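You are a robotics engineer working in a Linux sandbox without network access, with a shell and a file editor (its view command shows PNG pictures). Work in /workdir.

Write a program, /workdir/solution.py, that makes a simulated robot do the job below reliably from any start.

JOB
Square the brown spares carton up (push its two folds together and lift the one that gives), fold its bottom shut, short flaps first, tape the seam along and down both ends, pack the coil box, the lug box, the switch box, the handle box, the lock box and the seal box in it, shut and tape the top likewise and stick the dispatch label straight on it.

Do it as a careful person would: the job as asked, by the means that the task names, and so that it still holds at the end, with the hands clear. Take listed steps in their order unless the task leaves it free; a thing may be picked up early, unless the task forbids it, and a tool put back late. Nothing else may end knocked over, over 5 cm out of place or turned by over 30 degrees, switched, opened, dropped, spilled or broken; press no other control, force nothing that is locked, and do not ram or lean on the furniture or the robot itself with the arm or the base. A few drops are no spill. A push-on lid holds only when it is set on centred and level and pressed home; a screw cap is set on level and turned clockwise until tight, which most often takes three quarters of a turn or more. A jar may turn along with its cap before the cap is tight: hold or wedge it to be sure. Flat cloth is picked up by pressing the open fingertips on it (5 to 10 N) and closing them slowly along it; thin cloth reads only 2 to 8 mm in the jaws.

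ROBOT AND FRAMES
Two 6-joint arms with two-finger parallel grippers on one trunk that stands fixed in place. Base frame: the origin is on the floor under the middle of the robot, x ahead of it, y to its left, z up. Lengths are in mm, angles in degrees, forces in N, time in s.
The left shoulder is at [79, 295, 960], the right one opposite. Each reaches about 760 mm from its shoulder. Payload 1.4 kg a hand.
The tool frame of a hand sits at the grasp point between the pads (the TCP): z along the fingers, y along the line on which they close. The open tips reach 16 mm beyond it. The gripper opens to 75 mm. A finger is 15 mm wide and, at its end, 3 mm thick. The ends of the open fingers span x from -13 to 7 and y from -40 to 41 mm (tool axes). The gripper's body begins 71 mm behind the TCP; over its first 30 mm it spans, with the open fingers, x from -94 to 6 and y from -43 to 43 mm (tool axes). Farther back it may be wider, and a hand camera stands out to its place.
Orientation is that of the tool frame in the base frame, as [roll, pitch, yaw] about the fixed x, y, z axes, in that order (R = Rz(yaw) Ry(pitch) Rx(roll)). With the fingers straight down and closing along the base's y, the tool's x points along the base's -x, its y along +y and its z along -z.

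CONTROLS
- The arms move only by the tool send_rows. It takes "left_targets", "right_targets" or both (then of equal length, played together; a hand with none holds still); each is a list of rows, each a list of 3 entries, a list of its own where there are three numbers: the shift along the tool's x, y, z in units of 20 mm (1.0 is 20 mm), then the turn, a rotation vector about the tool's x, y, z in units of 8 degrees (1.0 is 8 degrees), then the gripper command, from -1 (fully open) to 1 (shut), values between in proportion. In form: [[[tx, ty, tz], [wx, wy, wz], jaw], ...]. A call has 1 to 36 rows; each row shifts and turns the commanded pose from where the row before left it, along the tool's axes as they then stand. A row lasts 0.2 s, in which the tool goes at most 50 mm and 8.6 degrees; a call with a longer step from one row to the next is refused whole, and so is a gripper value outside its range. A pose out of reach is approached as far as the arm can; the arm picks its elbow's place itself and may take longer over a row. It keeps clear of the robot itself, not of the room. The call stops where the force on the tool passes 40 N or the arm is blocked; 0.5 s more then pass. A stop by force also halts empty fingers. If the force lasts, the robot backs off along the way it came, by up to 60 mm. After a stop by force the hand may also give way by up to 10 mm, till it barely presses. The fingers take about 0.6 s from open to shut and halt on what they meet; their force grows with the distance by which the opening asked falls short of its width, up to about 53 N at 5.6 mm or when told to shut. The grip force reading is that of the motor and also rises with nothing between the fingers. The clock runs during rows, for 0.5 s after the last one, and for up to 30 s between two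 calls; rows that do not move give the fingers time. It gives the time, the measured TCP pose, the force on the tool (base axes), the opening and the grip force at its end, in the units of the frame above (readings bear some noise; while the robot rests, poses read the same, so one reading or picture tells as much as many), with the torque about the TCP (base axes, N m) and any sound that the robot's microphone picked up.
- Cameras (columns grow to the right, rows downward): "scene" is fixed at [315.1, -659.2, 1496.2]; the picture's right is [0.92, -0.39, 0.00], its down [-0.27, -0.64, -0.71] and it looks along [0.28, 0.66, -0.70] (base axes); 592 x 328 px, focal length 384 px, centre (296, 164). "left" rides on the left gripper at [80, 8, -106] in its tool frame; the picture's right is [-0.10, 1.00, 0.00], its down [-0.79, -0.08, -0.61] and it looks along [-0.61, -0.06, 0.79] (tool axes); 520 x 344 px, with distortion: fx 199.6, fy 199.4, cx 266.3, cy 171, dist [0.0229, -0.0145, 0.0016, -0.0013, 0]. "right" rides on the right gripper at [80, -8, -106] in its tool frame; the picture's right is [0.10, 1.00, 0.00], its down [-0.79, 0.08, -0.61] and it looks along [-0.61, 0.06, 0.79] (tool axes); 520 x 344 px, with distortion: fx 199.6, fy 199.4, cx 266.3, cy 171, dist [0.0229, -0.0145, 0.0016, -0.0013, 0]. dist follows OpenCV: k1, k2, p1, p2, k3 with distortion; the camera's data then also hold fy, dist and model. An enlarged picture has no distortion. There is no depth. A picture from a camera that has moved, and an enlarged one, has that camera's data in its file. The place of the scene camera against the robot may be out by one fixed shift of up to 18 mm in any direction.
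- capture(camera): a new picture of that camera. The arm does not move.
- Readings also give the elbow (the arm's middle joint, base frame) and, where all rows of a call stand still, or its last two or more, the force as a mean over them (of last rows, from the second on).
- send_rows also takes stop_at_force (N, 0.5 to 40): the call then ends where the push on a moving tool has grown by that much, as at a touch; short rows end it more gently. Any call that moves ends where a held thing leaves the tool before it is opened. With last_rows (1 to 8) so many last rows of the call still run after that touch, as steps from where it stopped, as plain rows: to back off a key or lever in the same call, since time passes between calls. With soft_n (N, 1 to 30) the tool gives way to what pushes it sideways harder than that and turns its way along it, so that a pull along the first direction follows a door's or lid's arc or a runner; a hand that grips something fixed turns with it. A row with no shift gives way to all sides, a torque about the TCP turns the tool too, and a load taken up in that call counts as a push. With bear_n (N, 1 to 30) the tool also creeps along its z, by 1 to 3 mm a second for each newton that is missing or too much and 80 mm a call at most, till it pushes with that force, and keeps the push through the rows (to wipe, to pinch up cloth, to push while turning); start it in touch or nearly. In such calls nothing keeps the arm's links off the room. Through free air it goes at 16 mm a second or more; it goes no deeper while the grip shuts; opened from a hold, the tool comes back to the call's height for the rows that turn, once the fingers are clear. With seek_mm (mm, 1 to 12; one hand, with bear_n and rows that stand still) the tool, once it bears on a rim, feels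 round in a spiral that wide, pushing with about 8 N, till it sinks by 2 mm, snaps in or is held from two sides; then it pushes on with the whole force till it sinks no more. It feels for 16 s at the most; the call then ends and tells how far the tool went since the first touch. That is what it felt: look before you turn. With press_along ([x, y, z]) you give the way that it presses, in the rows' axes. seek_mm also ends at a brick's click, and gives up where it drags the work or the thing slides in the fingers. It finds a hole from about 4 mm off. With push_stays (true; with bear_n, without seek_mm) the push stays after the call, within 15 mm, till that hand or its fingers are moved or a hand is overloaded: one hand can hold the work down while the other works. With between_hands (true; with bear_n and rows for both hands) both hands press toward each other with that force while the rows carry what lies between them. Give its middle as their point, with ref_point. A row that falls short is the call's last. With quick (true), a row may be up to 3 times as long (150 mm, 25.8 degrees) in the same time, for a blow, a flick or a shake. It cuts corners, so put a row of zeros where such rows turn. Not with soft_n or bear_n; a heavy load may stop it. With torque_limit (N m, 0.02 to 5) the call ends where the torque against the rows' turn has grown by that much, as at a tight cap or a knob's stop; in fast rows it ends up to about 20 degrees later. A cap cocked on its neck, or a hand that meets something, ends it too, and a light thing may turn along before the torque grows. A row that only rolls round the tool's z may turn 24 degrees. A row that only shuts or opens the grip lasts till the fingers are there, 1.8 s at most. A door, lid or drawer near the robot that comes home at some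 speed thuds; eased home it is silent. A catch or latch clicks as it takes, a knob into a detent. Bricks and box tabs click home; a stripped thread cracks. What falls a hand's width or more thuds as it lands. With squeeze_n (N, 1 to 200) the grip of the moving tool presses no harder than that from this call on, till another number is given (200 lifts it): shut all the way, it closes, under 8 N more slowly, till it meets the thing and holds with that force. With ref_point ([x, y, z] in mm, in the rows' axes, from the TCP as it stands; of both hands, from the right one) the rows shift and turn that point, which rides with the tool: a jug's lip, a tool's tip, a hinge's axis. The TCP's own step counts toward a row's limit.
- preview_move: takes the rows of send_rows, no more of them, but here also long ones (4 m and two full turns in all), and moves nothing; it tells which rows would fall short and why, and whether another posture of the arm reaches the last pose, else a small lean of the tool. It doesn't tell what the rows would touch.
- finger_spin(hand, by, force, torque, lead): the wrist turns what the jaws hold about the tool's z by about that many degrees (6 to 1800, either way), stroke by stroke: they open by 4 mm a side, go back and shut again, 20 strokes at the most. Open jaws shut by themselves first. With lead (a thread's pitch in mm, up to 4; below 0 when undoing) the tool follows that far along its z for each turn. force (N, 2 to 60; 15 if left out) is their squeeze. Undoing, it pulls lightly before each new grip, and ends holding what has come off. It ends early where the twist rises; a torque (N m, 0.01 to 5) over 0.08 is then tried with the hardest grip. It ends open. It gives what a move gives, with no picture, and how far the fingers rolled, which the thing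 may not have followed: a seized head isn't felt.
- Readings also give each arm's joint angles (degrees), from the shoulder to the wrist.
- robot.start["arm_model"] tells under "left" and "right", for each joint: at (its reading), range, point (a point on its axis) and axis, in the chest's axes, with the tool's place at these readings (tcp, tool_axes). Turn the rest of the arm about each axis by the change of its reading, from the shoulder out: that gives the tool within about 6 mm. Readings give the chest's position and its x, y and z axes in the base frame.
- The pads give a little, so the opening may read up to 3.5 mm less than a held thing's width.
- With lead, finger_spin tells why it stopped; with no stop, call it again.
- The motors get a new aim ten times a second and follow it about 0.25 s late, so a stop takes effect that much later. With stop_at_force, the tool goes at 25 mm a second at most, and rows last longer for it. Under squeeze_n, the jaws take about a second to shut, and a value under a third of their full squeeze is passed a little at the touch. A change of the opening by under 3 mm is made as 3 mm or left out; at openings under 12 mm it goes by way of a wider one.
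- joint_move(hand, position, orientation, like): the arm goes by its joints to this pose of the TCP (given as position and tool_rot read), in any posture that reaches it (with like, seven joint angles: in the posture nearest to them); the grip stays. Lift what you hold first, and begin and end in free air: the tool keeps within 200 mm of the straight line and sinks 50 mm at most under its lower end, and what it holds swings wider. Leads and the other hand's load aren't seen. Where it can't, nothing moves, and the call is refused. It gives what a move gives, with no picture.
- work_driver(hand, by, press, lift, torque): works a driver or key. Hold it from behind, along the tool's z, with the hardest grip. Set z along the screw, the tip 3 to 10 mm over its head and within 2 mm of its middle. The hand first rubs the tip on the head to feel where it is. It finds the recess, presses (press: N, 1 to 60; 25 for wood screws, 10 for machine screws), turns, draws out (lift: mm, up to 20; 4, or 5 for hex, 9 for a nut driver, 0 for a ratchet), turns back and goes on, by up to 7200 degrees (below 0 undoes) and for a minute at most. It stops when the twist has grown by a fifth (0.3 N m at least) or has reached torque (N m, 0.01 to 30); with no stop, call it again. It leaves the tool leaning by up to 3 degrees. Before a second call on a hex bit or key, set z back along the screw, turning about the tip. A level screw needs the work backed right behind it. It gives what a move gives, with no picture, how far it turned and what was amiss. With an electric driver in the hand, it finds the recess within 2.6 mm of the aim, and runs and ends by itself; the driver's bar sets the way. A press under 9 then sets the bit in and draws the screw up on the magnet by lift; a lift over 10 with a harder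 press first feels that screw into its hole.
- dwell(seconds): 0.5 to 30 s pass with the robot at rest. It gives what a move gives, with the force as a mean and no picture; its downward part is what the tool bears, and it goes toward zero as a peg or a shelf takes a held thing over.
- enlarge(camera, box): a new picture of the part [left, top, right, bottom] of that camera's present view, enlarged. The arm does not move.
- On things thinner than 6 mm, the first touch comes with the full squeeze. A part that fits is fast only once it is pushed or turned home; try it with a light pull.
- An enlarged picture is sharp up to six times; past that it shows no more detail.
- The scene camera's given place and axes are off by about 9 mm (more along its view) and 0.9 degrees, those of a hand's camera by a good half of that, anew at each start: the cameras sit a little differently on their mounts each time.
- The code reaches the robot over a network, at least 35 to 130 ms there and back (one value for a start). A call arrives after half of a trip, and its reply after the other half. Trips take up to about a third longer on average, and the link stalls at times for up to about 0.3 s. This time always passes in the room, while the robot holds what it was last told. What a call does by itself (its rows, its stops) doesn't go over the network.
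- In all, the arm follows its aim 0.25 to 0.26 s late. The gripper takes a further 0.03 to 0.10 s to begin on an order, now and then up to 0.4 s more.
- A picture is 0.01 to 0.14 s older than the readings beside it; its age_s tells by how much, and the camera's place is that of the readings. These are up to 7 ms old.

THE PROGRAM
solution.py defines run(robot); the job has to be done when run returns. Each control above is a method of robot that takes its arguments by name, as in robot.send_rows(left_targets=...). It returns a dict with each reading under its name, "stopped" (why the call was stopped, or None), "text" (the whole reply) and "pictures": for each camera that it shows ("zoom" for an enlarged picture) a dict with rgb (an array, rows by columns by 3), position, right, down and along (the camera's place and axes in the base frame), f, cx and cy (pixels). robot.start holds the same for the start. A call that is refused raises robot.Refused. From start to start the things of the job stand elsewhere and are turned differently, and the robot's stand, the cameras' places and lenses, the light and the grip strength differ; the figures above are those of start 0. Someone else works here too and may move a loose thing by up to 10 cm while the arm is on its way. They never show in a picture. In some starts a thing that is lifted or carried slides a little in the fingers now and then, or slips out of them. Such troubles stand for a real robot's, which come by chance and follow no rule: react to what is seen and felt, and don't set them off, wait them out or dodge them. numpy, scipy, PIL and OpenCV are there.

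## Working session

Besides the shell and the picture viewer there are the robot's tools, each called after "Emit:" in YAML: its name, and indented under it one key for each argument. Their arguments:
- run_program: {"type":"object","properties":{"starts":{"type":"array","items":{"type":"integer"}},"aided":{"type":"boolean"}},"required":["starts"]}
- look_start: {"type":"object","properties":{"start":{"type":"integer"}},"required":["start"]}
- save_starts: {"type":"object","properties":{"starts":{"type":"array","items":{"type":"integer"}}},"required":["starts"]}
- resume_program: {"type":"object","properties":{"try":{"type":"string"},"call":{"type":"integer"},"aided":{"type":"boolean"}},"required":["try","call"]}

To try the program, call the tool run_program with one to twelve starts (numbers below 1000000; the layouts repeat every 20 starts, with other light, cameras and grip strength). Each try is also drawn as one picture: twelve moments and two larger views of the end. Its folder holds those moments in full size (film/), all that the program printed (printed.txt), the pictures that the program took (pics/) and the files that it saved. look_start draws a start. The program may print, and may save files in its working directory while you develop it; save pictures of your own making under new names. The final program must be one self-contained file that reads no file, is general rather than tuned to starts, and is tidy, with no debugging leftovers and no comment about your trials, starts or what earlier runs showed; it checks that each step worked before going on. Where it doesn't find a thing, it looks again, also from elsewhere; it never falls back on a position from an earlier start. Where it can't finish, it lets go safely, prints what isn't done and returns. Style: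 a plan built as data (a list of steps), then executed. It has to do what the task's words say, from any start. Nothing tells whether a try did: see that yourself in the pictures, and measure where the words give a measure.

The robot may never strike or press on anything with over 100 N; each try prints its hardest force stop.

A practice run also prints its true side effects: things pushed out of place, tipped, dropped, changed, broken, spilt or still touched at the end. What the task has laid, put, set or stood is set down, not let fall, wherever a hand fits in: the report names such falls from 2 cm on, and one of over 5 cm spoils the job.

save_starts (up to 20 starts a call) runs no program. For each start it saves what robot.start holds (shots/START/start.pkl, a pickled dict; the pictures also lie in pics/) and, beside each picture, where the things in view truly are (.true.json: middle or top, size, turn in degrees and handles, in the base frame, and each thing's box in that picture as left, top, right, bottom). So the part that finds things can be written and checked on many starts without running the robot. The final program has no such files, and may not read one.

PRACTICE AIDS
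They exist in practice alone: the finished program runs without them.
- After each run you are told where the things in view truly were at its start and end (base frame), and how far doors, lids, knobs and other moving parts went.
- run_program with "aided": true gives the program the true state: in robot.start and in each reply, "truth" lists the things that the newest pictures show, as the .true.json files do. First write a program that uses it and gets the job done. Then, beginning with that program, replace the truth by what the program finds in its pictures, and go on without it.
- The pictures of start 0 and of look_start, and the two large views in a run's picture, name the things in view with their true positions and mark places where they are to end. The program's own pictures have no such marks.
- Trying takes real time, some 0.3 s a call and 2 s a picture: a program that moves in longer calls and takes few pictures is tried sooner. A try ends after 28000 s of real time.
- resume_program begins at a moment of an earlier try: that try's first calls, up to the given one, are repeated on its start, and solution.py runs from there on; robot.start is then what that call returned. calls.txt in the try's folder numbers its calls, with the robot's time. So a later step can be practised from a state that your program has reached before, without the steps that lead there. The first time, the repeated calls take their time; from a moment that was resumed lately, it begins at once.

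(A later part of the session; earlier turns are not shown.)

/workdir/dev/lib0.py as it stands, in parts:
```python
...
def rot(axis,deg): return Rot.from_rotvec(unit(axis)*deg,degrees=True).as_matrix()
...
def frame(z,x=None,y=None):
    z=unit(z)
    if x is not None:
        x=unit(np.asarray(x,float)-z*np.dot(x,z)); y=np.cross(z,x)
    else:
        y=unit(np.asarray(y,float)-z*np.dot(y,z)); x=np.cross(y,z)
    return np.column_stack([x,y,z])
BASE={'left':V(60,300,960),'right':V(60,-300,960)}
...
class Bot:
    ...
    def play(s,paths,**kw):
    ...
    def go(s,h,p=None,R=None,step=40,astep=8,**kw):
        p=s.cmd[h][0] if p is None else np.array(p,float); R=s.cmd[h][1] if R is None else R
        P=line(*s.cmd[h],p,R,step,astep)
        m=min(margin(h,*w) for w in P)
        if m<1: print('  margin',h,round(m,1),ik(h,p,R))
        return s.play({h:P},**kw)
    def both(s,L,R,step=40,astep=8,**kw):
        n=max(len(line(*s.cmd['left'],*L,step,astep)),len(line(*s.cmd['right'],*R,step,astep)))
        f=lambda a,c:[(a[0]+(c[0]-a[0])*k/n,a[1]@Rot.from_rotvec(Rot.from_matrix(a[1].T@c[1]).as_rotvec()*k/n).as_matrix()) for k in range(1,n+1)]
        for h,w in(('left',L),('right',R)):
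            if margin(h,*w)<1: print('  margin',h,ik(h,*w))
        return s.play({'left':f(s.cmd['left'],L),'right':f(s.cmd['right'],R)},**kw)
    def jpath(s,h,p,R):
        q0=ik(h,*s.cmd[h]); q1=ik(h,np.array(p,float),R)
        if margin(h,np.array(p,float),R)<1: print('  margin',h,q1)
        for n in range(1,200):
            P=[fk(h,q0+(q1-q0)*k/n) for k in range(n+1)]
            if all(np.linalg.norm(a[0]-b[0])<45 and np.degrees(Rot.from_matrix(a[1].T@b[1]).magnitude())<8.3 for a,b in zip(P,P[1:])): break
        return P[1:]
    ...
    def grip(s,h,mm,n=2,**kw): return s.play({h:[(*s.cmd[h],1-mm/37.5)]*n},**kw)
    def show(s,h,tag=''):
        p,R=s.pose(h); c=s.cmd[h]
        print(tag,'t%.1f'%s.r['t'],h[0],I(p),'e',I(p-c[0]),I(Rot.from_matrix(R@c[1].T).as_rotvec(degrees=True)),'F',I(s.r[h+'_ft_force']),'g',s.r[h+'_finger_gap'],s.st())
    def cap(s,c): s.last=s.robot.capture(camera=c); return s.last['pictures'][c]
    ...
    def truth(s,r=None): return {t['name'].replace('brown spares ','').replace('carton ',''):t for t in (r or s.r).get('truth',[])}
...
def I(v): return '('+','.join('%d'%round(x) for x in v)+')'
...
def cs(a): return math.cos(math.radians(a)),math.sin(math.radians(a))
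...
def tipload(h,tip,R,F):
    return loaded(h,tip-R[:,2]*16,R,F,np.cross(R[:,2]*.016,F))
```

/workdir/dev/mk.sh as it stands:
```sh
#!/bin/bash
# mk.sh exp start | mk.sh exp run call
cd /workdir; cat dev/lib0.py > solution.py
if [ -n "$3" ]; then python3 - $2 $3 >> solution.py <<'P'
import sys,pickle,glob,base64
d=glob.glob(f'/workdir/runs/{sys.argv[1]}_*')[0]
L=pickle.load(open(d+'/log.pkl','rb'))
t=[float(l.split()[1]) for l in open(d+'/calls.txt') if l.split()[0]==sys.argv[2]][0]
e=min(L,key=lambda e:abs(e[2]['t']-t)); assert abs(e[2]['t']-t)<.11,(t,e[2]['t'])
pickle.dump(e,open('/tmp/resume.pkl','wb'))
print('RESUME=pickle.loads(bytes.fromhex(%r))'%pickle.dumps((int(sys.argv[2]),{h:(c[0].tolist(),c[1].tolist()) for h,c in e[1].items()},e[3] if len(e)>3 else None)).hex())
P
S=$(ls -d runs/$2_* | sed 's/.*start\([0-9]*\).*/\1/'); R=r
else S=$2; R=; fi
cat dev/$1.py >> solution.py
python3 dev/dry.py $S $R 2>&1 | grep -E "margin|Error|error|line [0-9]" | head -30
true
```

```bash
cd /workdir; for r in 009 010; do echo == $r; sed -n '/^def run/,$p' runs/${r}_start7/solution.py; cut -c1-150 runs/${r}_start7/printed.txt | head -24; done
```

```text
== 009
def run(robot):
    b=Bot(robot); T=b.truth()
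    c=np.array(T['carton']['centre']); c[2]=740; yaw=T['carton']['yaw']
    u=rot(Z,yaw)@X; v=rot(Z,yaw)@Y
    P=lambda a,bb,z: c+a*u+bb*v+z*Z
    def snap(): b.zoom('scene',P(50,0,80),800)
    def lean(d,a): a=math.radians(a); return frame(d*math.sin(a)-Z*math.cos(a),x=d+Z*.5)
    RL=lean(u,10); RR=lean(-u,15)
    b.play({'left':b.jpath('left',P(-140,0,80),RL),'right':b.jpath('right',P(285,0,80),RR)})
    b.both((P(-135,0,14),RL),(P(285,0,14),RR),15)
    b.both((P(-118,0,14),RL),(P(268,0,14),RR),8)
    for F in (5,10,14,18,22,26,30,34):
        b.both(loaded('left',P(-118,0,17),RL,u*F-2*Z),loaded('right',P(268,0,17 if F==5 else 45),RR,-u*F),8); b.show('left',F); b.show('right')
        if b.truth()['left wall']['now']>8: break
    for th in range(40,111,10):
        t=math.radians(th)
        b.both(loaded('left',P(-118,0,17),lean(u,20),u*4-2*Z),(P(110+14+138*math.cos(t),0,14+138*math.sin(t)-th/9),lean(-u,15+min(th,60)*.5)),8); b.show('right')
    b.cap('right');snap()
    for k in range(4):
        b.go('right',b.cmd['right'][0]+35*u+(5*Z),step=5); b.show('right')
    snap(); b.cap('right')
    b.r=robot.dwell(seconds=5); b.state()
  margin left [ -28.4   47.5   93.9   33.7   -8.8 -118.7]
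  margin left [ -29.7   47.4   93.6   31.5  -12.  -118.7]
5 #5 l (430,28,759) e (1,22,-3) (4,1,1) F (0,4,2) g 75.1 lw=2 c(430,-90,742) -90 0
 #5 r (432,-357,758) e (8,-21,-4) (-5,-2,-1) F (-1,-4,0) g 75.1 lw=2 c(430,-90,742) -90 0
  margin left [ -31.    47.1   92.9   28.4  -15.9 -118.7]
10 #6 l (429,27,759) e (-2,46,-17) (9,3,3) F (0,11,4) g 75.1 lw=2 c(429,-89,749) -90 4
 #6 r (430,-354,783) e (13,-40,-13) (-9,-3,-1) F (1,-9,0) g 75.1 lw=2 c(429,-89,749) -90 4
  margin left [ -32.1   46.8   92.4   25.9  -19.  -118.7]
14 #7 l (429,26,759) e (-2,65,-29) (13,4,4) F (2,12,5) g 75.1 lw=2 c(429,-89,750) -90 4
 #7 r (430,-353,785) e (18,-55,-17) (-12,-4,-1) F (0,-11,1) g 75.1 lw=2 c(429,-89,750) -90 4
  margin left [ -33.1   46.5   91.9   23.4  -22.2 -118.7]
18 #8 l (429,24,760) e (-1,84,-42) (17,5,6) F (1,17,4) g 75.1 lw=2 c(429,-89,750) -90 4
 #8 r (430,-352,786) e (23,-69,-22) (-16,-6,-2) F (0,-17,1) g 75.1 lw=2 c(429,-89,750) -90 4
  margin left [ -34.2   46.2   91.3   20.9  -25.3 -118.7]
22 #9 l (428,23,760) e (1,101,-56) (21,6,8) F (1,19,2) g 75.1 lw=2 c(429,-89,750) -90 4
 #9 r (430,-350,788) e (29,-83,-27) (-19,-7,-2) F (0,-20,0) g 75.1 lw=2 c(429,-89,750) -90 4
  margin left [ -35.3   46.    90.8   18.4  -28.5 -118.7]
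26 #10 l (428,22,761) e (5,117,-70) (25,7,10) F (2,24,0) g 75.1 lw=2 c(429,-89,751) -90 5
 #10 r (430,-349,789) e (34,-95,-34) (-22,-9,-1) F (0,-24,1) g 75.1 lw=2 c(429,-89,751) -90 5
  margin left [ -36.3   45.7   90.3   15.9  -31.6 -118.7]
30 #11 l (428,21,761) e (9,133,-86) (30,8,12) F (-2,30,2) g 75.1 lw=2 c(429,-89,751) -90 5
 #11 r (431,-348,789) e (38,-107,-41) (-25,-10,-1) F (0,-28,2) g 75.1 lw=2 c(429,-89,751) -90 5
  margin left [ -37.4   45.4   89.8   13.4  -34.7 -118.7]
34 #12 l (428,20,762) e (16,148,-102) (34,9,15) F (0,30,4) g 75.1 lw=2 c(429,-89,751) -90 5
== 010
def run(robot):
    b=Bot(robot); T=b.truth()
    c=np.array(T['carton']['centre']); c[2]=740; yaw=T['carton']['yaw']
    u=rot(Z,yaw)@X; v=rot(Z,yaw)@Y
    P=lambda a,bb,z: c+a*u+bb*v+z*Z
    def snap(): b.zoom('scene',P(50,0,80),800)
    movebox(b,T['switch box'],(440,385)); movebox(b,b.truth()['seal box'],(395,245))
    RL=frame(u-Z,y=-u-Z); RR=lean(-u,5); b.jaw['left']=1
    b.play({'left':b.jpath('left',P(-150,0,80),RL),'right':b.jpath('right',P(285,0,80),RR)})
    A=P(-122,0,11)
    b.both((A-20*u-3*Z,RL),(P(285,0,14),RR),15)
    b.both((A-3*Z,RL),(P(268,0,14),RR),8)
    b.both(loaded('left',A,RL,u*5-3*Z),loaded('right',P(268,0,15),RR,-u*7),8); b.show('left');b.show('right')
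    for t in (8,16,24,34):
        d=u*cs(t)[0]+Z*cs(t)[1]
        b.both(loaded('left',A,RL,u*5-3*Z),loaded('right',P(-103,0,8)+370*d,lean(-u,5-t*.4),-d*7),15); b.show('right')
    for s in (335,320,305,290,275,266):
        b.go('right',P(-103,0,6)+s*d,lean(-u,-3),step=8); b.show('right',s)
    b.show('left')
    def at(th): return P(117+150*cs(th)[0],0,4+150*cs(th)[1])
    for th in (90,105,120):
        b.go('right',at(th),lean(-u,-10),step=8); b.show('right',th)
        b.go('right',at(th-30),step=8);  b.show('right')
        b.go('right',at(th-50),step=8);  b.show('right')
    b.go('right',b.cmd['right'][0]+35*u+(45*Z),step=8); b.show('right')
    snap(); b.cap('right')
    b.r=robot.dwell(seconds=10); b.state()
 #21 l (432,32,754) e (7,11,6) (0,0,1) F (0,6,4) g 0.0 lw=2 c(430,-90,743) -90 0
 #21 r (431,-355,757) e (11,-30,-3) (-6,-2,-1) F (0,-6,2) g 75.1 lw=2 c(430,-90,743) -90 0
 #22 r (428,-352,795) e (7,-31,-7) (-6,-2,-1) F (0,-6,0) g 75.1 lw=2 c(429,-90,753) -91 5
 #23 r (428,-342,846) e (7,-30,-4) (-5,-2,-1) F (0,-4,0) g 75.1 lw=2 c(429,-87,768) -90 13
 #24 r (429,-326,893) e (6,-29,-2) (-6,-1,-1) F (0,-6,0) g 75.1 lw=2 c(429,-83,782) -90 21
 #25 r (429,-297,949) e (4,-29,1) (-5,-1,-1) F (0,-6,2) g 75.1 lw=2 c(429,-75,799) -91 31
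335 #26 r (427,-301,940) e (-3,-36,7) (-7,0,0) F (0,-9,5) g 75.1 lw=2 c(428,-76,796) -91 29
320 #27 r (425,-304,932) e (-5,-52,7) (-10,0,0) F (0,-13,7) g 75.1 lw=2 c(427,-77,794) -91 28
305 #28 r (424,-305,927) e (-6,-65,11) (-13,0,0) F (-1,-15,7) g 75.1 lw=2 c(427,-78,792) -92 27
290 #29 r (423,-306,922) e (-7,-78,14) (-16,1,0) F (-1,-17,8) g 75.1 lw=2 c(427,-79,791) -92 26
275 #30 r (423,-298,914) e (-7,-83,14) (-18,1,-1) F (-1,-17,7) g 75.1 lw=2 c(430,-70,788) -92 25
266 #31 r (422,-298,909) e (-8,-91,15) (-19,1,-1) F (-2,-18,9) g 75.1 lw=2 c(429,-69,787) -93 24
 #31 l (436,43,754) e (11,21,6) (1,1,3) F (0,12,8) g 0.0 lw=2 c(429,-69,787) -93 24
90 #32 r (422,-297,912) e (-8,-90,18) (-19,1,-1) F (-3,-18,7) g 75.1 lw=2 c(430,-68,788) -93 24
 #33 r (427,-316,880) e (-3,-34,6) (-8,0,-1) F (2,-7,2) g 75.1 lw=2 c(431,-72,778) -92 19
 #34 r (429,-331,842) e (-1,-9,2) (-3,0,0) F (1,-2,0) g 75.1 lw=2 c(432,-77,767) -91 13
105 #35 r (416,-283,916) e (-14,-115,27) (-23,2,-2) F (-2,-22,10) g 75.1 ft=1 lw=2 c(430,-59,789) -94 25
 #36 r (426,-299,894) e (-4,-53,5) (-13,0,-1) F (0,-10,4) g 75.1 ft=1 lw=2 c(433,-62,782) -92 21
 #37 r (430,-312,869) e (0,-19,2) (-5,0,-1) F (0,-4,1) g 75.1 ft=1 lw=2 c(434,-65,775) -92 17
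120 #38 r (413,-275,910) e (-17,-143,36) (-29,3,-3) F (-3,-29,13) g 75.1 ft=1 lt=-1 lw=2 c(431,-51,788) -95 24
 #39 r (423,-285,904) e (-7,-78,10) (-18,1,-2) F (-1,-13,5) g 75.1 ft=1 lt=-1 lw=2 c(434,-52,786) -93 22
 #40 r (428,-296,887) e (-2,-37,2) (-9,0,-1) F (0,-7,2) g 75.1 ft=1 lt=-1 lw=2 c(436,-55,781) -92 20
 #41 r (430,-298,927) e (0,-5,-3) (-2,0,0) F (0,-2,0) g 75.1 ft=1 lt=-1 lw=2 c(437,-66,792) -92 26
     ft=1 lt=-1 lw=2 c(436,-70,792) -92 26
```

```bash
cd /workdir; grep -v margin runs/009_start7/printed.txt | cut -c1-150 | sed -n '16,27p'; echo; sed -n '/^def run/,$p' runs/011_start7/solution.py | head -22;  cut -c1-150 runs/011_start7/printed.txt | head -14
```

```text
 #12 r (430,-347,789) e (42,-119,-49) (-29,-12,-1) F (0,-30,2) g 75.1 lw=2 c(429,-89,751) -90 5
 #13 r (433,-348,825) e (3,-28,-14) (-8,-1,1) F (-1,-8,1) g 75.1 lw=2 c(429,-85,764) -90 11
 #14 r (436,-343,838) e (6,-40,-16) (-9,-4,1) F (1,-10,1) g 75.1 lw=2 c(430,-82,768) -89 12
 #15 r (446,-328,858) e (16,-45,-9) (-9,-7,-1) F (1,-12,3) g 75.1 lw=2 c(433,-75,774) -88 17
 #16 r (455,-316,873) e (25,-55,-3) (-9,-9,-2) F (0,-17,6) g 75.1 lw=2 c(436,-71,779) -86 20
 #17 r (457,-273,885) e (27,-35,4) (-6,-8,-3) F (1,-5,2) g 75.1 ft=2 lt=-1 lw=52 c(434,-77,753) -87 5
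 #18 r (445,-243,885) e (15,-29,3) (-3,-6,-1) F (-1,-13,5) g 75.1 ft=2 lt=-1 lw=73 c(429,-80,744) -90 3
 #19 r (451,-233,886) e (21,-43,7) (-4,-8,-2) F (-4,-20,9) g 74.8 ft=5 lt=-1 lw=75 c(430,-77,747) -90 5
 #20 r (457,-221,888) e (27,-55,16) (-5,-10,-3) F (-8,-27,13) g 74.8 ft=5 lw=77 c(431,-73,751) -91 7
 #23 r (451,-232,886) e (21,-31,10) (-4,-7,-2) F (-5,-13,8) g 74.8 lw=74 rt=-2 c(431,-73,747) -91 5
 #24 r (442,-243,886) e (12,-6,4) (-1,-4,0) F (0,-2,2) g 75.1 lw=73 rt=-1 c(430,-76,745) -90 2
 #25 r (431,-272,885) e (1,0,-1) (0,-1,0) F (0,-1,0) g 75.1 lw=64 rt=-1 c(423,-83,746) -92 2

def run(robot):
    b=Bot(robot); b.cap('scene'); b.cap('left'); b.show('right')
    b.both((b.pose('left')[0]+V(0,25,5),b.pose('left')[1]),(b.pose('right')[0]+V(0,-100,-10),b.pose('right')[1]),8); b.show('right')
    b.go('right',b.cmd['right'][0]+V(0,-40,0),step=8); b.show('right')
    b.go('left',b.cmd['left'][0]+V(0,30,120))
    b.r=robot.dwell(seconds=10); b.state()
    T=b.truth(); t=T['switch box']; c=np.array(t['centre'])
    R=down(-84,15); b.jgo('left',c+V(0,20,90),R); b.go('left',c+8*Z); b.grip('left',0,5); b.go('left',c+V(0,30,90)); b.go('left',V(440,385,850),down(0)); b.go('left',V(440,385,762)); b.grip('left',75,3); b.go('left',V(440,385,850))
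    movebox(b,T['seal box'],(395,245))
    T=b.truth(); b.state()
    c=np.array(T['carton']['centre']); c[2]=740; yaw=T['carton']['yaw']; th0=T['left wall']['now']
    u=rot(Z,yaw)@X; v=rot(Z,yaw)@Y
    P=lambda a,bb,z: c+a*u+bb*v+z*Z
    def snap(): b.zoom('scene',P(50,0,80),800)
    RL=frame(u-Z,y=-u-Z); RR=lean(-u,-10); b.jaw['left']=1
    def at(th): return P(117+150*cs(th)[0],0,2+150*cs(th)[1])
    A=P(-122,0,11)
    b.play({'left':b.jpath('left',P(-150,0,80),RL),'right':b.jpath('right',at(th0)+30*u,RR)})
    b.both((A-20*u-3*Z,RL),(at(th0)+10*u,RR),15)
    b.both((A-8*Z+4*u,RL),(at(th0),RR),8)
    for th in (70,90,100,80,60,45,100,115,130,100,80,60):
        b.go('right',at(th),lean(-u,-10),step=8); b.show('right',th)
 t27.0 r (445,-243,885) e (15,-29,3) (-3,-6,-1) F (0,-13,4) g 75.1 ft=2 lt=-1 lw=73 c(429,-80,744) -90 3
 t31.0 r (445,-342,876) e (0,2,0) (0,0,0) F (-1,0,1) g 75.1 ft=1 lt=-1 lw=24 c(427,-77,742) -90 0
 t32.6 r (446,-382,875) e (1,2,0) (0,0,0) F (-1,2,0) g 75.1 ft=1 lt=-1 lw=24 c(427,-77,742) -90 0
     lt=-1 lw=24 c(427,-77,742) -90 0
  !! 52.6 {'heard': 'crack'}
     rw=24 c(427,-77,742) -90 0
Traceback (most recent call last):
  File "solution.py", line 150, in run
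    c=np.array(T['carton']['centre']); c[2]=740; yaw=T['carton']['yaw']; th0=T['left wall']['now']
                                                                             ~^^^^^^^^^^^^^
```

```bash
cd /workdir; python3 - <<'E'
import pickle
L=pickle.load(open('runs/010_start7/log.pkl','rb'))
for e in L[12:19]: print(e[0],e[2]['t'],e[2]['left_position'],e[2]['left_finger_gap'],len(e))
E
head -20 runs/010_start7/calls.txt | tail -6
cat > dev/e14.py <<'E'
def run(robot):
    b=Bot(robot); b.cap('scene'); b.cap('right'); b.jaw={'left':1,'right':1}; b.grip('left',0,1)
    def th():
        T=b.truth(); return T.get('left wall',T.get('right wall',{'now':-1}))['now']
    for k,(la,ra) in enumerate(((38,38),(50,50),(30,30),(58,58),(30,50),(50,30))):
        T=b.truth(); c=np.array(T['carton']['centre']); c[2]=740; yaw=T['carton']['yaw']
        u=rot(Z,yaw)@X; v=rot(Z,yaw)@Y
        P=lambda a,bb,z: c+a*u+bb*v+z*Z
        RL=frame(u*cs(la)[1]-Z*cs(la)[0],x=-v); RR=frame(-u*cs(ra)[1]-Z*cs(ra)[0],x=-v)
        H=lambda o,z,zr,F,N,Nr: (tipload('left',P(-112-o,0,z),RL,u*F-N*Z),tipload('right',P(262+o,0,zr),RR,-u*F-Nr*Z))
        L,R=H(25,60,60,0,0,0); b.play({'left':b.jpath('left',*L),'right':b.jpath('right',*R)})
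        b.both(*H(20,2,2,0,0,0),15); b.both(*H(20,2,2,0,2,2),8); b.both(*H(0,2,2,7,2,2),8); b.show('left',(la,ra)); b.show('right')
        b.both(*H(0,2,2,14,5,1),8)
        for F in (14,22,28,34):
            b.both(*H(0,2,22,F,6,1),8); print(F,th(),I(b.r['right_position']),I(b.r['right_ft_force']),end=' ')
            if th()>8: break
        print()
        if th()>8: break
        b.both(*H(0,2,5,5,0,0),12); b.both(*H(25,10,10,0,0,0),12)
    b.show('right'); b.cap('right'); b.cap('left')
E
dev/mk.sh e14 010 16
```

```text
14 27.5 [395.6, 243.6, 841.3] 33.2 3
15 28.9 [396.0, 244.7, 761.3] 33.2 3
16 30.2 [395.0, 244.6, 759.1] 75.1 3
17 31.4 [392.8, 244.0, 837.6] 75.1 3
18 34.1 [430.4, 63.5, 821.2] 0.0 3
19 35.7 [432.5, 53.9, 754.1] 0.0 3
20 36.8 [433.1, 35.6, 754.4] 0.0 3
15 30.2 s send_rows
16 31.4 s send_rows
17 34.1 s send_rows
18 35.7 s send_rows
19 36.8 s send_rows
20 38.4 s send_rows
22 2.0 (424,-289,807) (0,1,1)   margin right [-17.4  69.7  65.5  87.5  61.9 -31.4]
28 2.0 (423,-272,819) (0,1,1)   margin right [-15.8  70.1  66.   90.1  65.8 -30.4]
  margin right [-29.2  76.5  42.6  98.9  47.7 -46.6]
  margin right [-28.7  83.5  41.7  92.3  48.1 -45.9]
  margin right [-28.7  84.   41.8  90.5  47.  -46.4]
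  margin right [-22.8  80.3  52.   90.4  56.5 -41.6]
  margin right [-22.8  77.2  53.4  92.   56.5 -41.6]
14 2.0 (430,-322,787) (0,1,1)   margin right [-20.7  77.7  54.1  95.2  60.9 -40.6]
22 2.0 (430,-299,799) (0,1,1)   margin right [-19.1  78.1  54.6  97.6  64.2 -39.8]
28 2.0 (431,-283,809) (0,1,1)   margin right [-17.5  78.5  55.1 100.   67.5 -39. ]
  margin right [-25.2  79.   51.5  87.9  52.1 -42.6]
  margin right [-29.2  83.6  39.8  94.6  47.7 -46.6]
22 2.0 (424,-289,807) (0,1,1)   margin right [-17.4  69.7  65.5  87.5  61.9 -31.4]
28 2.0 (423,-272,819) (0,1,1)   margin right [-15.8  70.1  66.   90.1  65.8 -30.4]
```

```bash
cd /workdir; sed -i 's/((38,38),(50,50),(30,30),(58,58),(30,50),(50,30))/((38,38),(28,28),(45,43),(20,20),(28,43),(45,28))/' dev/e14.py; dev/mk.sh e14 010 16
```

```text
(no output)
```

Emit:
resume_program:
  try: "010_start7"
  call: 16
  aided: true

```text
start 7: the program ran to its end; ended at 79 s after 35 calls; force stops 0; side effects: spares is still touched; spares left is still touched; spares right is still touched; picture: runs/027_start7/film.png
truly, at the start (base frame, mm): brown spares carton middle [430.0, -90.0, 742.0], turned -90.0 degrees; coil box middle [488.0, 293.0, 759.0], turned -1.0 degrees; brown spares carton inside top [385.0, -90.0, 818.0], turned -90.0 degrees; lug box middle [342.0, 326.0, 757.0], turned 164.0 degrees; switch box middle [434.0, 60.0, 755.0], turned 12.0 degrees; handle box middle [275.0, 266.0, 754.0], turned -1.0 degrees; lock box middle [288.0, 160.0, 753.0], turned 34.0 degrees; seal box middle [414.0, 139.0, 752.0], turned 17.0 degrees; dispatch label middle [590.0, 130.0, 815.0], turned -90.0 degrees; brown spares carton front bottom flap middle [341.0, -90.0, 742.0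], turned to 0.0 degrees (shut 90.0, open 0.0); brown spares carton left bottom flap middle [345.0, -55.0, 748.0], turned to 0.0 degrees (shut 90.0, open 0.0); brown spares carton back bottom flap middle [341.0, -240.0, 751.0], turned to 0.0 degrees (shut 90.0, open 0.0); brown spares carton left wall middle [430.0, -55.0, 748.0], turned to 2.0 degrees (shut 90.0, open 0.0); brown spares carton back wall middle [430.0, -240.0, 751.0], turned to 178.0 degrees (shut 90.0, open 0.0); brown spares carton left top flap middle [515.0, -55.0, 748.0], turned to 0.0 degrees (shut 90.0, open 0.0); brown spares carton front top flap middle [519.0, -90.0, 742.0], turned to 0.0 degrees (shut 90.0, open 0.0)
truly, at the end (base frame, mm): brown spares carton middle [430.0, -92.0, 742.0], turned -91.0 degrees; coil box middle [488.0, 293.0, 759.0], turned -1.0 degrees; brown spares carton inside top [385.0, -91.0, 818.0], turned -91.0 degrees; lug box middle [342.0, 326.0, 757.0], turned 164.0 degrees; switch box middle [438.0, 384.0, 755.0], turned 90.0 degrees; handle box middle [275.0, 266.0, 754.0], turned -1.0 degrees; lock box middle [288.0, 160.0, 753.0], turned 34.0 degrees; seal box middle [395.0, 243.0, 752.0], turned 91.0 degrees; dispatch label middle [590.0, 130.0, 815.0], turned -90.0 degrees; brown spares carton right wall middle [427.0, -276.0, 756.0], turned to 11.1 degrees (shut 90.0, open 0.0); brown spares carton left wall middle [431.0, -55.0, 760.0], turned to 11.1 degrees (shut 90.0, open 0.0); brown spares carton left bottom flap middle [346.0, -54.0, 760.0], turned to 0.0 degrees (shut 90.0, open 0.0); brown spares carton right bottom flap middle [342.0, -274.0, 756.0], turned to -0.1 degrees (shut 90.0, open 0.0); brown spares carton back wall middle [428.0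, -239.0, 775.0], turned to 168.9 degrees (shut 90.0, open 0.0); brown spares carton left top flap middle [515.0, -56.0, 760.0], turned to 0.0 degrees (shut 90.0, open 0.0); brown spares carton back bottom flap middle [339.0, -237.0, 775.0], turned to 0.0 degrees (shut 90.0, open 0.0)
truly, parts that move: brown spares carton front bottom flap turns from 90 (shut) to 0 (open) degrees: 0 at the start, 0 to 0 on the way, 0 at the end; brown spares carton left bottom flap turns from 90 (shut) to 0 (open) degrees: 0 at the start, 0 to 0 on the way, 0 at the end; brown spares carton back bottom flap turns from 90 (shut) to 0 (open) degrees: 0 at the start, 0 to 0 on the way, 0 at the end; brown spares carton left wall turns from 90 (shut) to 0 (open) degrees: 2 at the start, 2 to 11.1 on the way, 11.1 at the end; brown spares carton back wall turns from 90 (shut) to 0 (open) degrees: 178 at the start, 168.9 to 178 on the way, 168.9 at the end; brown spares carton left top flap turns from 90 (shut) to 0 (open) degrees: 0 at the start, 0 to 0 on the way, 0 at the end; brown spares carton front top flap turns from 90 (shut) to 0 (open) degrees: 0 at the start, 0 to 0 on the way, 0 at the end; brown spares carton back top flap turns from 90 (shut) to 0 (open) degrees: 0 at the start, 0 to 0 on the way, 0 at the end
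(38, 38) t39.3 l (426,30,756) e (-1,21,-7) (3,1,2) F (-1,7,3) g 0.0 lw=2 c(430,-91,742) -90 0
 t39.3 r (428,-357,755) e (4,-23,-3) (-4,-2,0) F (-1,-7,3) g 0.0 lw=2 c(430,-91,742) -90 0
14 2.0 (429,-355,771) (-1,-13,-1) 22 2.0 (429,-352,776) (1,-21,1) 28 2.0 (429,-350,778) (-1,-24,1) 34 2.0 (429,-349,781) (-1,-32,2) 
(28, 28) t55.9 l (428,26,759) e (-1,26,-6) (4,1,1) F (-2,6,1) g 0.0 lw=2 c(431,-92,742) -91 0
 t55.9 r (429,-357,756) e (7,-27,-4) (-4,-2,0) F (-1,-7,2) g 0.0 lw=2 c(431,-92,742) -91 0
14 2.0 (430,-354,773) (0,-13,0) 22 2.0 (430,-351,777) (0,-20,0) 28 2.0 (430,-349,779) (1,-26,1) 34 2.0 (431,-348,781) (1,-33,2) 
(45, 43) t73.3 l (427,30,756) e (-1,19,-3) (2,1,2) F (0,8,2) g 0.0 lw=2 c(430,-91,742) -91 0
 t73.3 r (424,-359,754) e (4,-20,-3) (-3,-2,0) F (0,-7,2) g 0.0 lw=2 c(430,-91,742) -91 0
14 2.0 (425,-356,771) (2,-12,-1) 22 2.0 (425,-354,774) (0,-18,0) 28 11.1 (425,-350,778) (0,-23,1) 
 t78.7 r (425,-350,778) e (12,-86,-46) (-19,-12,4) F (0,-23,1) g 0.0 lw=11 c(430,-92,742) -91 0
```

```bash
cd /workdir; python3 - <<'E'
import pickle
for r in ('014',):
  L=pickle.load(open(f'runs/{r}_start7/log.pkl','rb'))
  print([[t['now'] for t in e[2]['truth'] if 'left wall' in t['name'] or 'right wall' in t['name']][:1] for e in L])
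E
```

```text
[[2.0], [2.0], [2.0], [2.0], [2.0], [2.0], [2.0], [2.0], [2.0], [2.0], [2.0], [2.0], [2.0], [2.0], [2.0], [2.0], [2.0], [2.0], [2.0], [2.0], [2.0], [2.0], [2.0], [2.0], [2.0], [2.0], [2.0], [2.0]]
```

```bash
cd /workdir; cat > dev/e14.py <<'E'
def run(robot):
    b=Bot(robot); b.cap('scene'); b.cap('right'); b.jaw={'left':1,'right':1}; b.grip('left',0,1)
    def th():
        T=b.truth(); return T.get('left wall',T.get('right wall',{'now':-1}))['now']
    for k,(la,toe,gap) in enumerate(((57,30,0),(50,25,0),(45,25,0),(62,38,0),(52,12,0),(50,25,3),(38,0,3),(44,0,0),(40,25,0),(38,0,0))):
        T=b.truth(); c=np.array(T['carton']['centre']); c[2]=740; yaw=T['carton']['yaw']
        u=rot(Z,yaw)@X; v=rot(Z,yaw)@Y
        P=lambda a,bb,z: c+a*u+bb*v+z*Z
        RL=rot(Z,toe)@frame(u*cs(la)[1]-Z*cs(la)[0],x=-v); RR=rot(Z,-toe)@frame(-u*cs(la)[1]-Z*cs(la)[0],x=-v)
        H=lambda o,z,zr,F,N,Nr: (tipload('left',P(-112-o,0,z),RL,u*F-N*Z),tipload('right',P(262+o,0,zr),RR,-u*F-Nr*Z))
        b.jaw={h:1-gap/37.5 for h in BASE}
        L,R=H(25,40,40,0,0,0); b.play({'left':b.jpath('left',*L),'right':b.jpath('right',*R)})
        b.both(*H(20,2,2,0,0,0),15); b.both(*H(20,2,2,0,2,2),8); b.both(*H(0,2,2,7,2,2),8); t0=th()
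        b.both(*H(0,2,2,12,5,1),8)
        for F in range(12,38,3):
            b.both(*H(0,2,22,F,6,1),8)
            if th()>t0+.25: break
        print((la,toe,gap),t0,F,th(),I(b.r['left_position']),I(b.r['right_position']),I(b.r['left_ft_force']),I(b.r['right_ft_force']),b.r['right_finger_gap'])
        b.both(*H(0,2,3,5,0,0),12); b.both(*H(25,10,10,0,0,0),12)
        b.go('right',*tipload('right',P(280,0,40),RR,0*Z)); b.go('right',*tipload('right',P(200,0,15),RR,0*Z));  b.go('right',*tipload('right',P(200,0,10),RR,-4*Z)); b.go('right',*tipload('right',P(200,0,40),RR,0*Z))
E
dev/mk.sh e14 010 16
```

```text
(no output)
```

```bash
cd /workdir; ls; ls dev; ls runs | tail -5; cat dev/lib0.py
```

```text
dev
log.pkl
pics
runs
shots
solution.py
start0
dry.py
e1.py
e10.py
e11.py
e12.py
e13.py
e14.py
e2.py
e3.py
e4.py
e5.py
e6.py
e7.py
e8.py
e9.py
kin.py
lib0.py
mk.sh
mont.py
ortho0.py
s1.py
023_start7
024_start7
025_start7
026_start7
027_start7
import numpy as np, cv2, json, pickle, time, math
from scipy.spatial.transform import Rotation as Rot
np.set_printoptions(precision=1,suppress=True,linewidth=170)
V=lambda *a: np.array(a,float)
def unit(v): v=np.asarray(v,float); return v/np.linalg.norm(v)
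def R_of(rpy): return Rot.from_euler('xyz',rpy,degrees=True).as_matrix()
def rot(axis,deg): return Rot.from_rotvec(unit(axis)*deg,degrees=True).as_matrix()
X,Y,Z=np.eye(3)
def pose(r,h): return np.array(r[h+'_position'],float),R_of(r[h+'_tool_rot'])
def down(yaw=0,pitch=0):
    "fingers down; pitch>0 leans the fingertips away from the camera side"
    return rot(Z,yaw)@rot(Y,-pitch)@np.diag([-1.,1,-1])
def frame(z,x=None,y=None):
    z=unit(z)
    if x is not None:
        x=unit(np.asarray(x,float)-z*np.dot(x,z)); y=np.cross(z,x)
    else:
        y=unit(np.asarray(y,float)-z*np.dot(y,z)); x=np.cross(y,z)
    return np.column_stack([x,y,z])
BASE={'left':V(60,300,960),'right':V(60,-300,960)}
LO=V(-148,-88,2,-88,-88,-118); HI=V(148,118,175,88,88,118)
FORE=math.hypot(245,60); FANG=math.degrees(math.atan2(60,245))
def ik(h,p,R):
    w=p-R@V(44,0,166.3)-BASE[h]
    q1=math.atan2(w[1],w[0]); e=V(math.cos(q1),math.sin(q1),0); n=V(-e[1],e[0],0)
    z=R[:,2]; q5=math.asin(max(-1,min(1,z@n))); pit=math.atan2(z@e,z[2])
    if pit<-0.5: pit+=2*math.pi
    a=e*math.sin(pit)+Z*math.cos(pit)
    r=w@e-20-74*math.sin(pit); hh=w[2]-74*math.cos(pit); d=math.hypot(r,hh)
    c=(d*d-264**2-FORE**2)/(2*264*FORE)
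    if abs(c)>1: return None
    b=math.acos(c); q2=math.atan2(r,hh)-math.atan2(FORE*math.sin(b),264+FORE*c)
    q3=math.degrees(b)+FANG; q2=math.degrees(q2)
    x0=np.cross(n,a); y0=np.cross(z,x0)
    return V(math.degrees(q1),q2,q3,math.degrees(pit)-q2-q3,math.degrees(q5),math.degrees(math.atan2(R[:,0]@y0,R[:,0]@x0)))
def fk(h,q,full=False):
    R=rot(Z,q[0]); s=BASE[h]+R@V(20,0,0)
    R=R@rot(Y,q[1]); e=s+R@V(0,0,264)
    R=R@rot(Y,q[2]); j=e+R@V(-60,0,245)
    R=R@rot(Y,q[3]); w=j+R@V(0,0,74)
    R=R@rot(X,-q[4])@rot(Z,q[5]); p=w+R@V(44,0,166.3)
    return (p,R,[s,e,j,w]) if full else (p,R)
def margin(h,p,R):
    q=ik(h,p,R)
    return -99 if q is None else min((q-LO).min(),(HI-q).min(),q[2]-FANG-5)
def joints(r,h):
    a=r[h+'_joint angles']
    return V(-a[0],a[1],a[3],a[4],a[5]-90,-a[6]) if h=='left' else V(a[0],a[1],a[3],a[4],90-a[5],a[6])
def line(p,R,p1,R1,step=40,astep=8):
    rv=Rot.from_matrix(R.T@R1).as_rotvec(degrees=True)
    n=int(max(1,np.ceil(np.linalg.norm(p1-p)/step),np.ceil(np.linalg.norm(rv)/astep)))
    return [(p+(p1-p)*k/n,R@Rot.from_rotvec(rv*k/n,degrees=True).as_matrix()) for k in range(1,n+1)]
KP=V(80,80,80,10,10,10)
def jac(h,q):
    p,R=fk(h,q); J=np.zeros((6,6))
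    for i in range(6):
        d=np.zeros(6); d[i]=.01; p1,R1=fk(h,q+d); M=R1@R.T
        J[:,i]=np.r_[(p1-p)/1000,M[2,1],M[0,2],M[1,0]]/math.radians(.01)
    return J
def loaded(h,p,R,F,T=(0,0,0)):
    q=ik(h,np.array(p,float),R)
    if q is None: print('  margin none',h,p); return p,R
    return fk(h,q+np.degrees(jac(h,q).T@np.r_[F,T]/KP))
LOG=[]; RESUME=None
class Bot:
    def __init__(s,robot):
        s.robot=robot; s.r=robot.start
        if 'left_position' not in s.r: s.r=robot.dwell(seconds=0.5)
        s.cmd={h:pose(s.r,h) for h in BASE}
        s.jaw={h:(1 if s.r[h+'_finger_force']>3 or s.r[h+'_finger_gap']<2 else max(-1,1-s.r[h+'_finger_gap']/37.5)) for h in BASE}
        s.n0=0
        if RESUME:
            s.n0=RESUME[0]; s.cmd={h:(np.array(c[0]),np.array(c[1])) for h,c in RESUME[1].items()}; s.jaw=RESUME[2] or s.jaw
    def pose(s,h): return pose(s.r,h)
    def play(s,paths,**kw):
        "paths: {hand:[(p,R[,jaw])...]}"
        n=max(len(v) for v in paths.values())
        for i in range(0,n,36):
            a={}
            for h,P in paths.items():
                rows=[]; p,R=s.cmd[h]
                for k in range(i,min(n,i+36)):
                    w=P[min(k,len(P)-1)]
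                    if len(w)>2: s.jaw[h]=w[2]
                    rows.append([(R.T@(w[0]-p)/20).tolist(),(Rot.from_matrix(R.T@w[1]).as_rotvec(degrees=True)/8).tolist(),float(s.jaw[h])]); p,R=w[:2]
                s.cmd[h]=(p,R); a[h+'_targets']=rows
            s.r=s.robot.send_rows(**a,**kw)
            LOG.append((s.robot._n,dict(s.cmd),{k:v for k,v in s.r.items() if k not in('text','pictures')},dict(s.jaw))); pickle.dump(LOG,open('log.pkl','wb'))
            ex={k:v for k,v in s.r.items() if not k.startswith(('left_','right_','chest')) and k not in('text','t','truth','pictures') and 'joints allow' not in k and 'stopped in' not in k and v is not None}
            if ex: print('  !!',s.r['t'],str(list(ex.values()))[:110])
            if s.r['stopped'] or any('reach' in k for k in ex):
                for h in paths: s.cmd[h]=s.pose(h)
                return False
        return True
    def go(s,h,p=None,R=None,step=40,astep=8,**kw):
        p=s.cmd[h][0] if p is None else np.array(p,float); R=s.cmd[h][1] if R is None else R
        P=line(*s.cmd[h],p,R,step,astep)
        m=min(margin(h,*w) for w in P)
        if m<1: print('  margin',h,round(m,1),ik(h,p,R))
        return s.play({h:P},**kw)
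    def both(s,L,R,step=40,astep=8,**kw):
        n=max(len(line(*s.cmd['left'],*L,step,astep)),len(line(*s.cmd['right'],*R,step,astep)))
        f=lambda a,c:[(a[0]+(c[0]-a[0])*k/n,a[1]@Rot.from_rotvec(Rot.from_matrix(a[1].T@c[1]).as_rotvec()*k/n).as_matrix()) for k in range(1,n+1)]
        for h,w in(('left',L),('right',R)):
            if margin(h,*w)<1: print('  margin',h,ik(h,*w))
        return s.play({'left':f(s.cmd['left'],L),'right':f(s.cmd['right'],R)},**kw)
    def jpath(s,h,p,R):
        q0=ik(h,*s.cmd[h]); q1=ik(h,np.array(p,float),R)
        if margin(h,np.array(p,float),R)<1: print('  margin',h,q1)
        for n in range(1,200):
            P=[fk(h,q0+(q1-q0)*k/n) for k in range(n+1)]
            if all(np.linalg.norm(a[0]-b[0])<45 and np.degrees(Rot.from_matrix(a[1].T@b[1]).magnitude())<8.3 for a,b in zip(P,P[1:])): break
        return P[1:]
    def jgo(s,h,p,R,**kw): return s.play({h:s.jpath(h,p,R)},**kw)
    def grip(s,h,mm,n=2,**kw): return s.play({h:[(*s.cmd[h],1-mm/37.5)]*n},**kw)
    def show(s,h,tag=''):
        p,R=s.pose(h); c=s.cmd[h]
        print(tag,'t%.1f'%s.r['t'],h[0],I(p),'e',I(p-c[0]),I(Rot.from_matrix(R@c[1].T).as_rotvec(degrees=True)),'F',I(s.r[h+'_ft_force']),'g',s.r[h+'_finger_gap'],s.st())
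    def cap(s,c): s.last=s.robot.capture(camera=c); return s.last['pictures'][c]
    def zoom(s,c,pt,w):
        pic=s.robot.start['pictures'].get(c) if c=='scene' else None
        if c=='scene':
            if not hasattr(s,'sc'): s.sc=pic or s.cap(c)
            pic=s.sc
        else: pic=s.cap(c)
        d=np.array(pt,float)-pic['position']; z=d@pic['along']; u=pic['cx']+pic['f']*(d@pic['right'])/z; v=pic['cy']+pic['f']*(d@pic['down'])/z
        H,W=pic['rgb'].shape[:2]; a=min(w*pic['f']/z/2,W/2); b=a*H/W; u=np.clip(u,a,W-a); v=np.clip(v,b,H-b)
        s.last=s.robot.enlarge(camera=c,box=[float(u-a),float(v-b),float(u+a),float(v+b)]); return s.last['pictures']['zoom']
    def truth(s,r=None): return {t['name'].replace('brown spares ','').replace('carton ',''):t for t in (r or s.r).get('truth',[])}
    def st(s,r=None):
        T=s.truth(r)
        return ' '.join('%s=%d'%(''.join(w[0] for w in k.split()[:2]),t['now']) for k,t in sorted(T.items()) if 'now' in t and k!='back wall' and abs(t['now'])>=1 and not(k=='right wall' and 'left wall' in T))+(' c%s %d %d'%(I(T['carton']['centre']),T['carton']['yaw'],T['carton']['tilt']) if 'carton' in T else '')
    def state(s,r=None): print('    ',s.st(r))
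def I(v): return '('+','.join('%d'%round(x) for x in v)+')'
def lean(d,a): a=math.radians(a); return frame(d*math.sin(a)-Z*math.cos(a),x=d*math.cos(a)+Z*math.sin(a))
def cs(a): return math.cos(math.radians(a)),math.sin(math.radians(a))
def movebox(b,t,to,h='left'):
    c=np.array(t['centre']); y=(t['yaw']+90+110)%180-110
    R=down(y); b.jgo(h,c+90*Z,R); b.go(h,c+8*Z,step=25); b.grip(h,0,5,squeeze_n=12); b.go(h,c+90*Z)
    d=V(*to,c[2]); b.go(h,d+90*Z,down(0)); b.go(h,d+6*Z,step=25); b.grip(h,75,3,squeeze_n=200); b.go(h,d+90*Z)
GRIP=V(-108,-27,-3); GR=down(180,-35); ROLLER=V(104,-60,0)
def gunpose(roller,d,lean_):
    "hand pose for the roller centre at `roller`, running along d, handle leaning forward by lean_"
    c,s=cs(lean_); gx=-(Z*c+d*s); gy=-(d*c-Z*s); G=np.column_stack([gx,gy,np.cross(gx,gy)])
    return roller+G@(GRIP-ROLLER),G@GR
def gunload(roller,d,lean_,F,W=4.):
    p,R=gunpose(roller,d,lean_); com=p+R@GR.T@(V(-18,-15,0)-GRIP)
    return loaded('right',p,R,F+W*Z,np.cross((roller-p)/1000,F)+np.cross((com-p)/1000,W*Z))
def rollerat(b): p,R=b.pose('right'); return p+R@GR.T@(ROLLER-GRIP)
def takegun(b,c,yaw):
    G=rot(Z,yaw); o=np.array(c,float)+G@V(37.5,9.5,0); p=o+G@GRIP; R=G@down(0,10)
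    b.jaw['right']=-1
    b.jgo('right',p+90*Z,R); b.go('right',p,step=20); b.grip('right',0,4,squeeze_n=200)
    G=rot(Z,32); p=o+G@GRIP-V(20,0,0); b.go('right',*loaded('right',p+4*Z,G@down(0,10),4*Z,G@V(0,-.36,0)),step=15); b.go('right',p,G@down(0,10),step=10); b.grip('right',75,3); p=b.pose('right')[0]; b.go('right',p+90*Z)
    p[2]=766; b.jgo('right',p+90*Z,G@GR); b.go('right',p,step=20); b.grip('right',0,4); b.show('right'); b.cap('right')
    b.go('right',p+150*Z,step=15); b.cap('right')
def tipload(h,tip,R,F):
    return loaded(h,tip-R[:,2]*16,R,F,np.cross(R[:,2]*.016,F))
```

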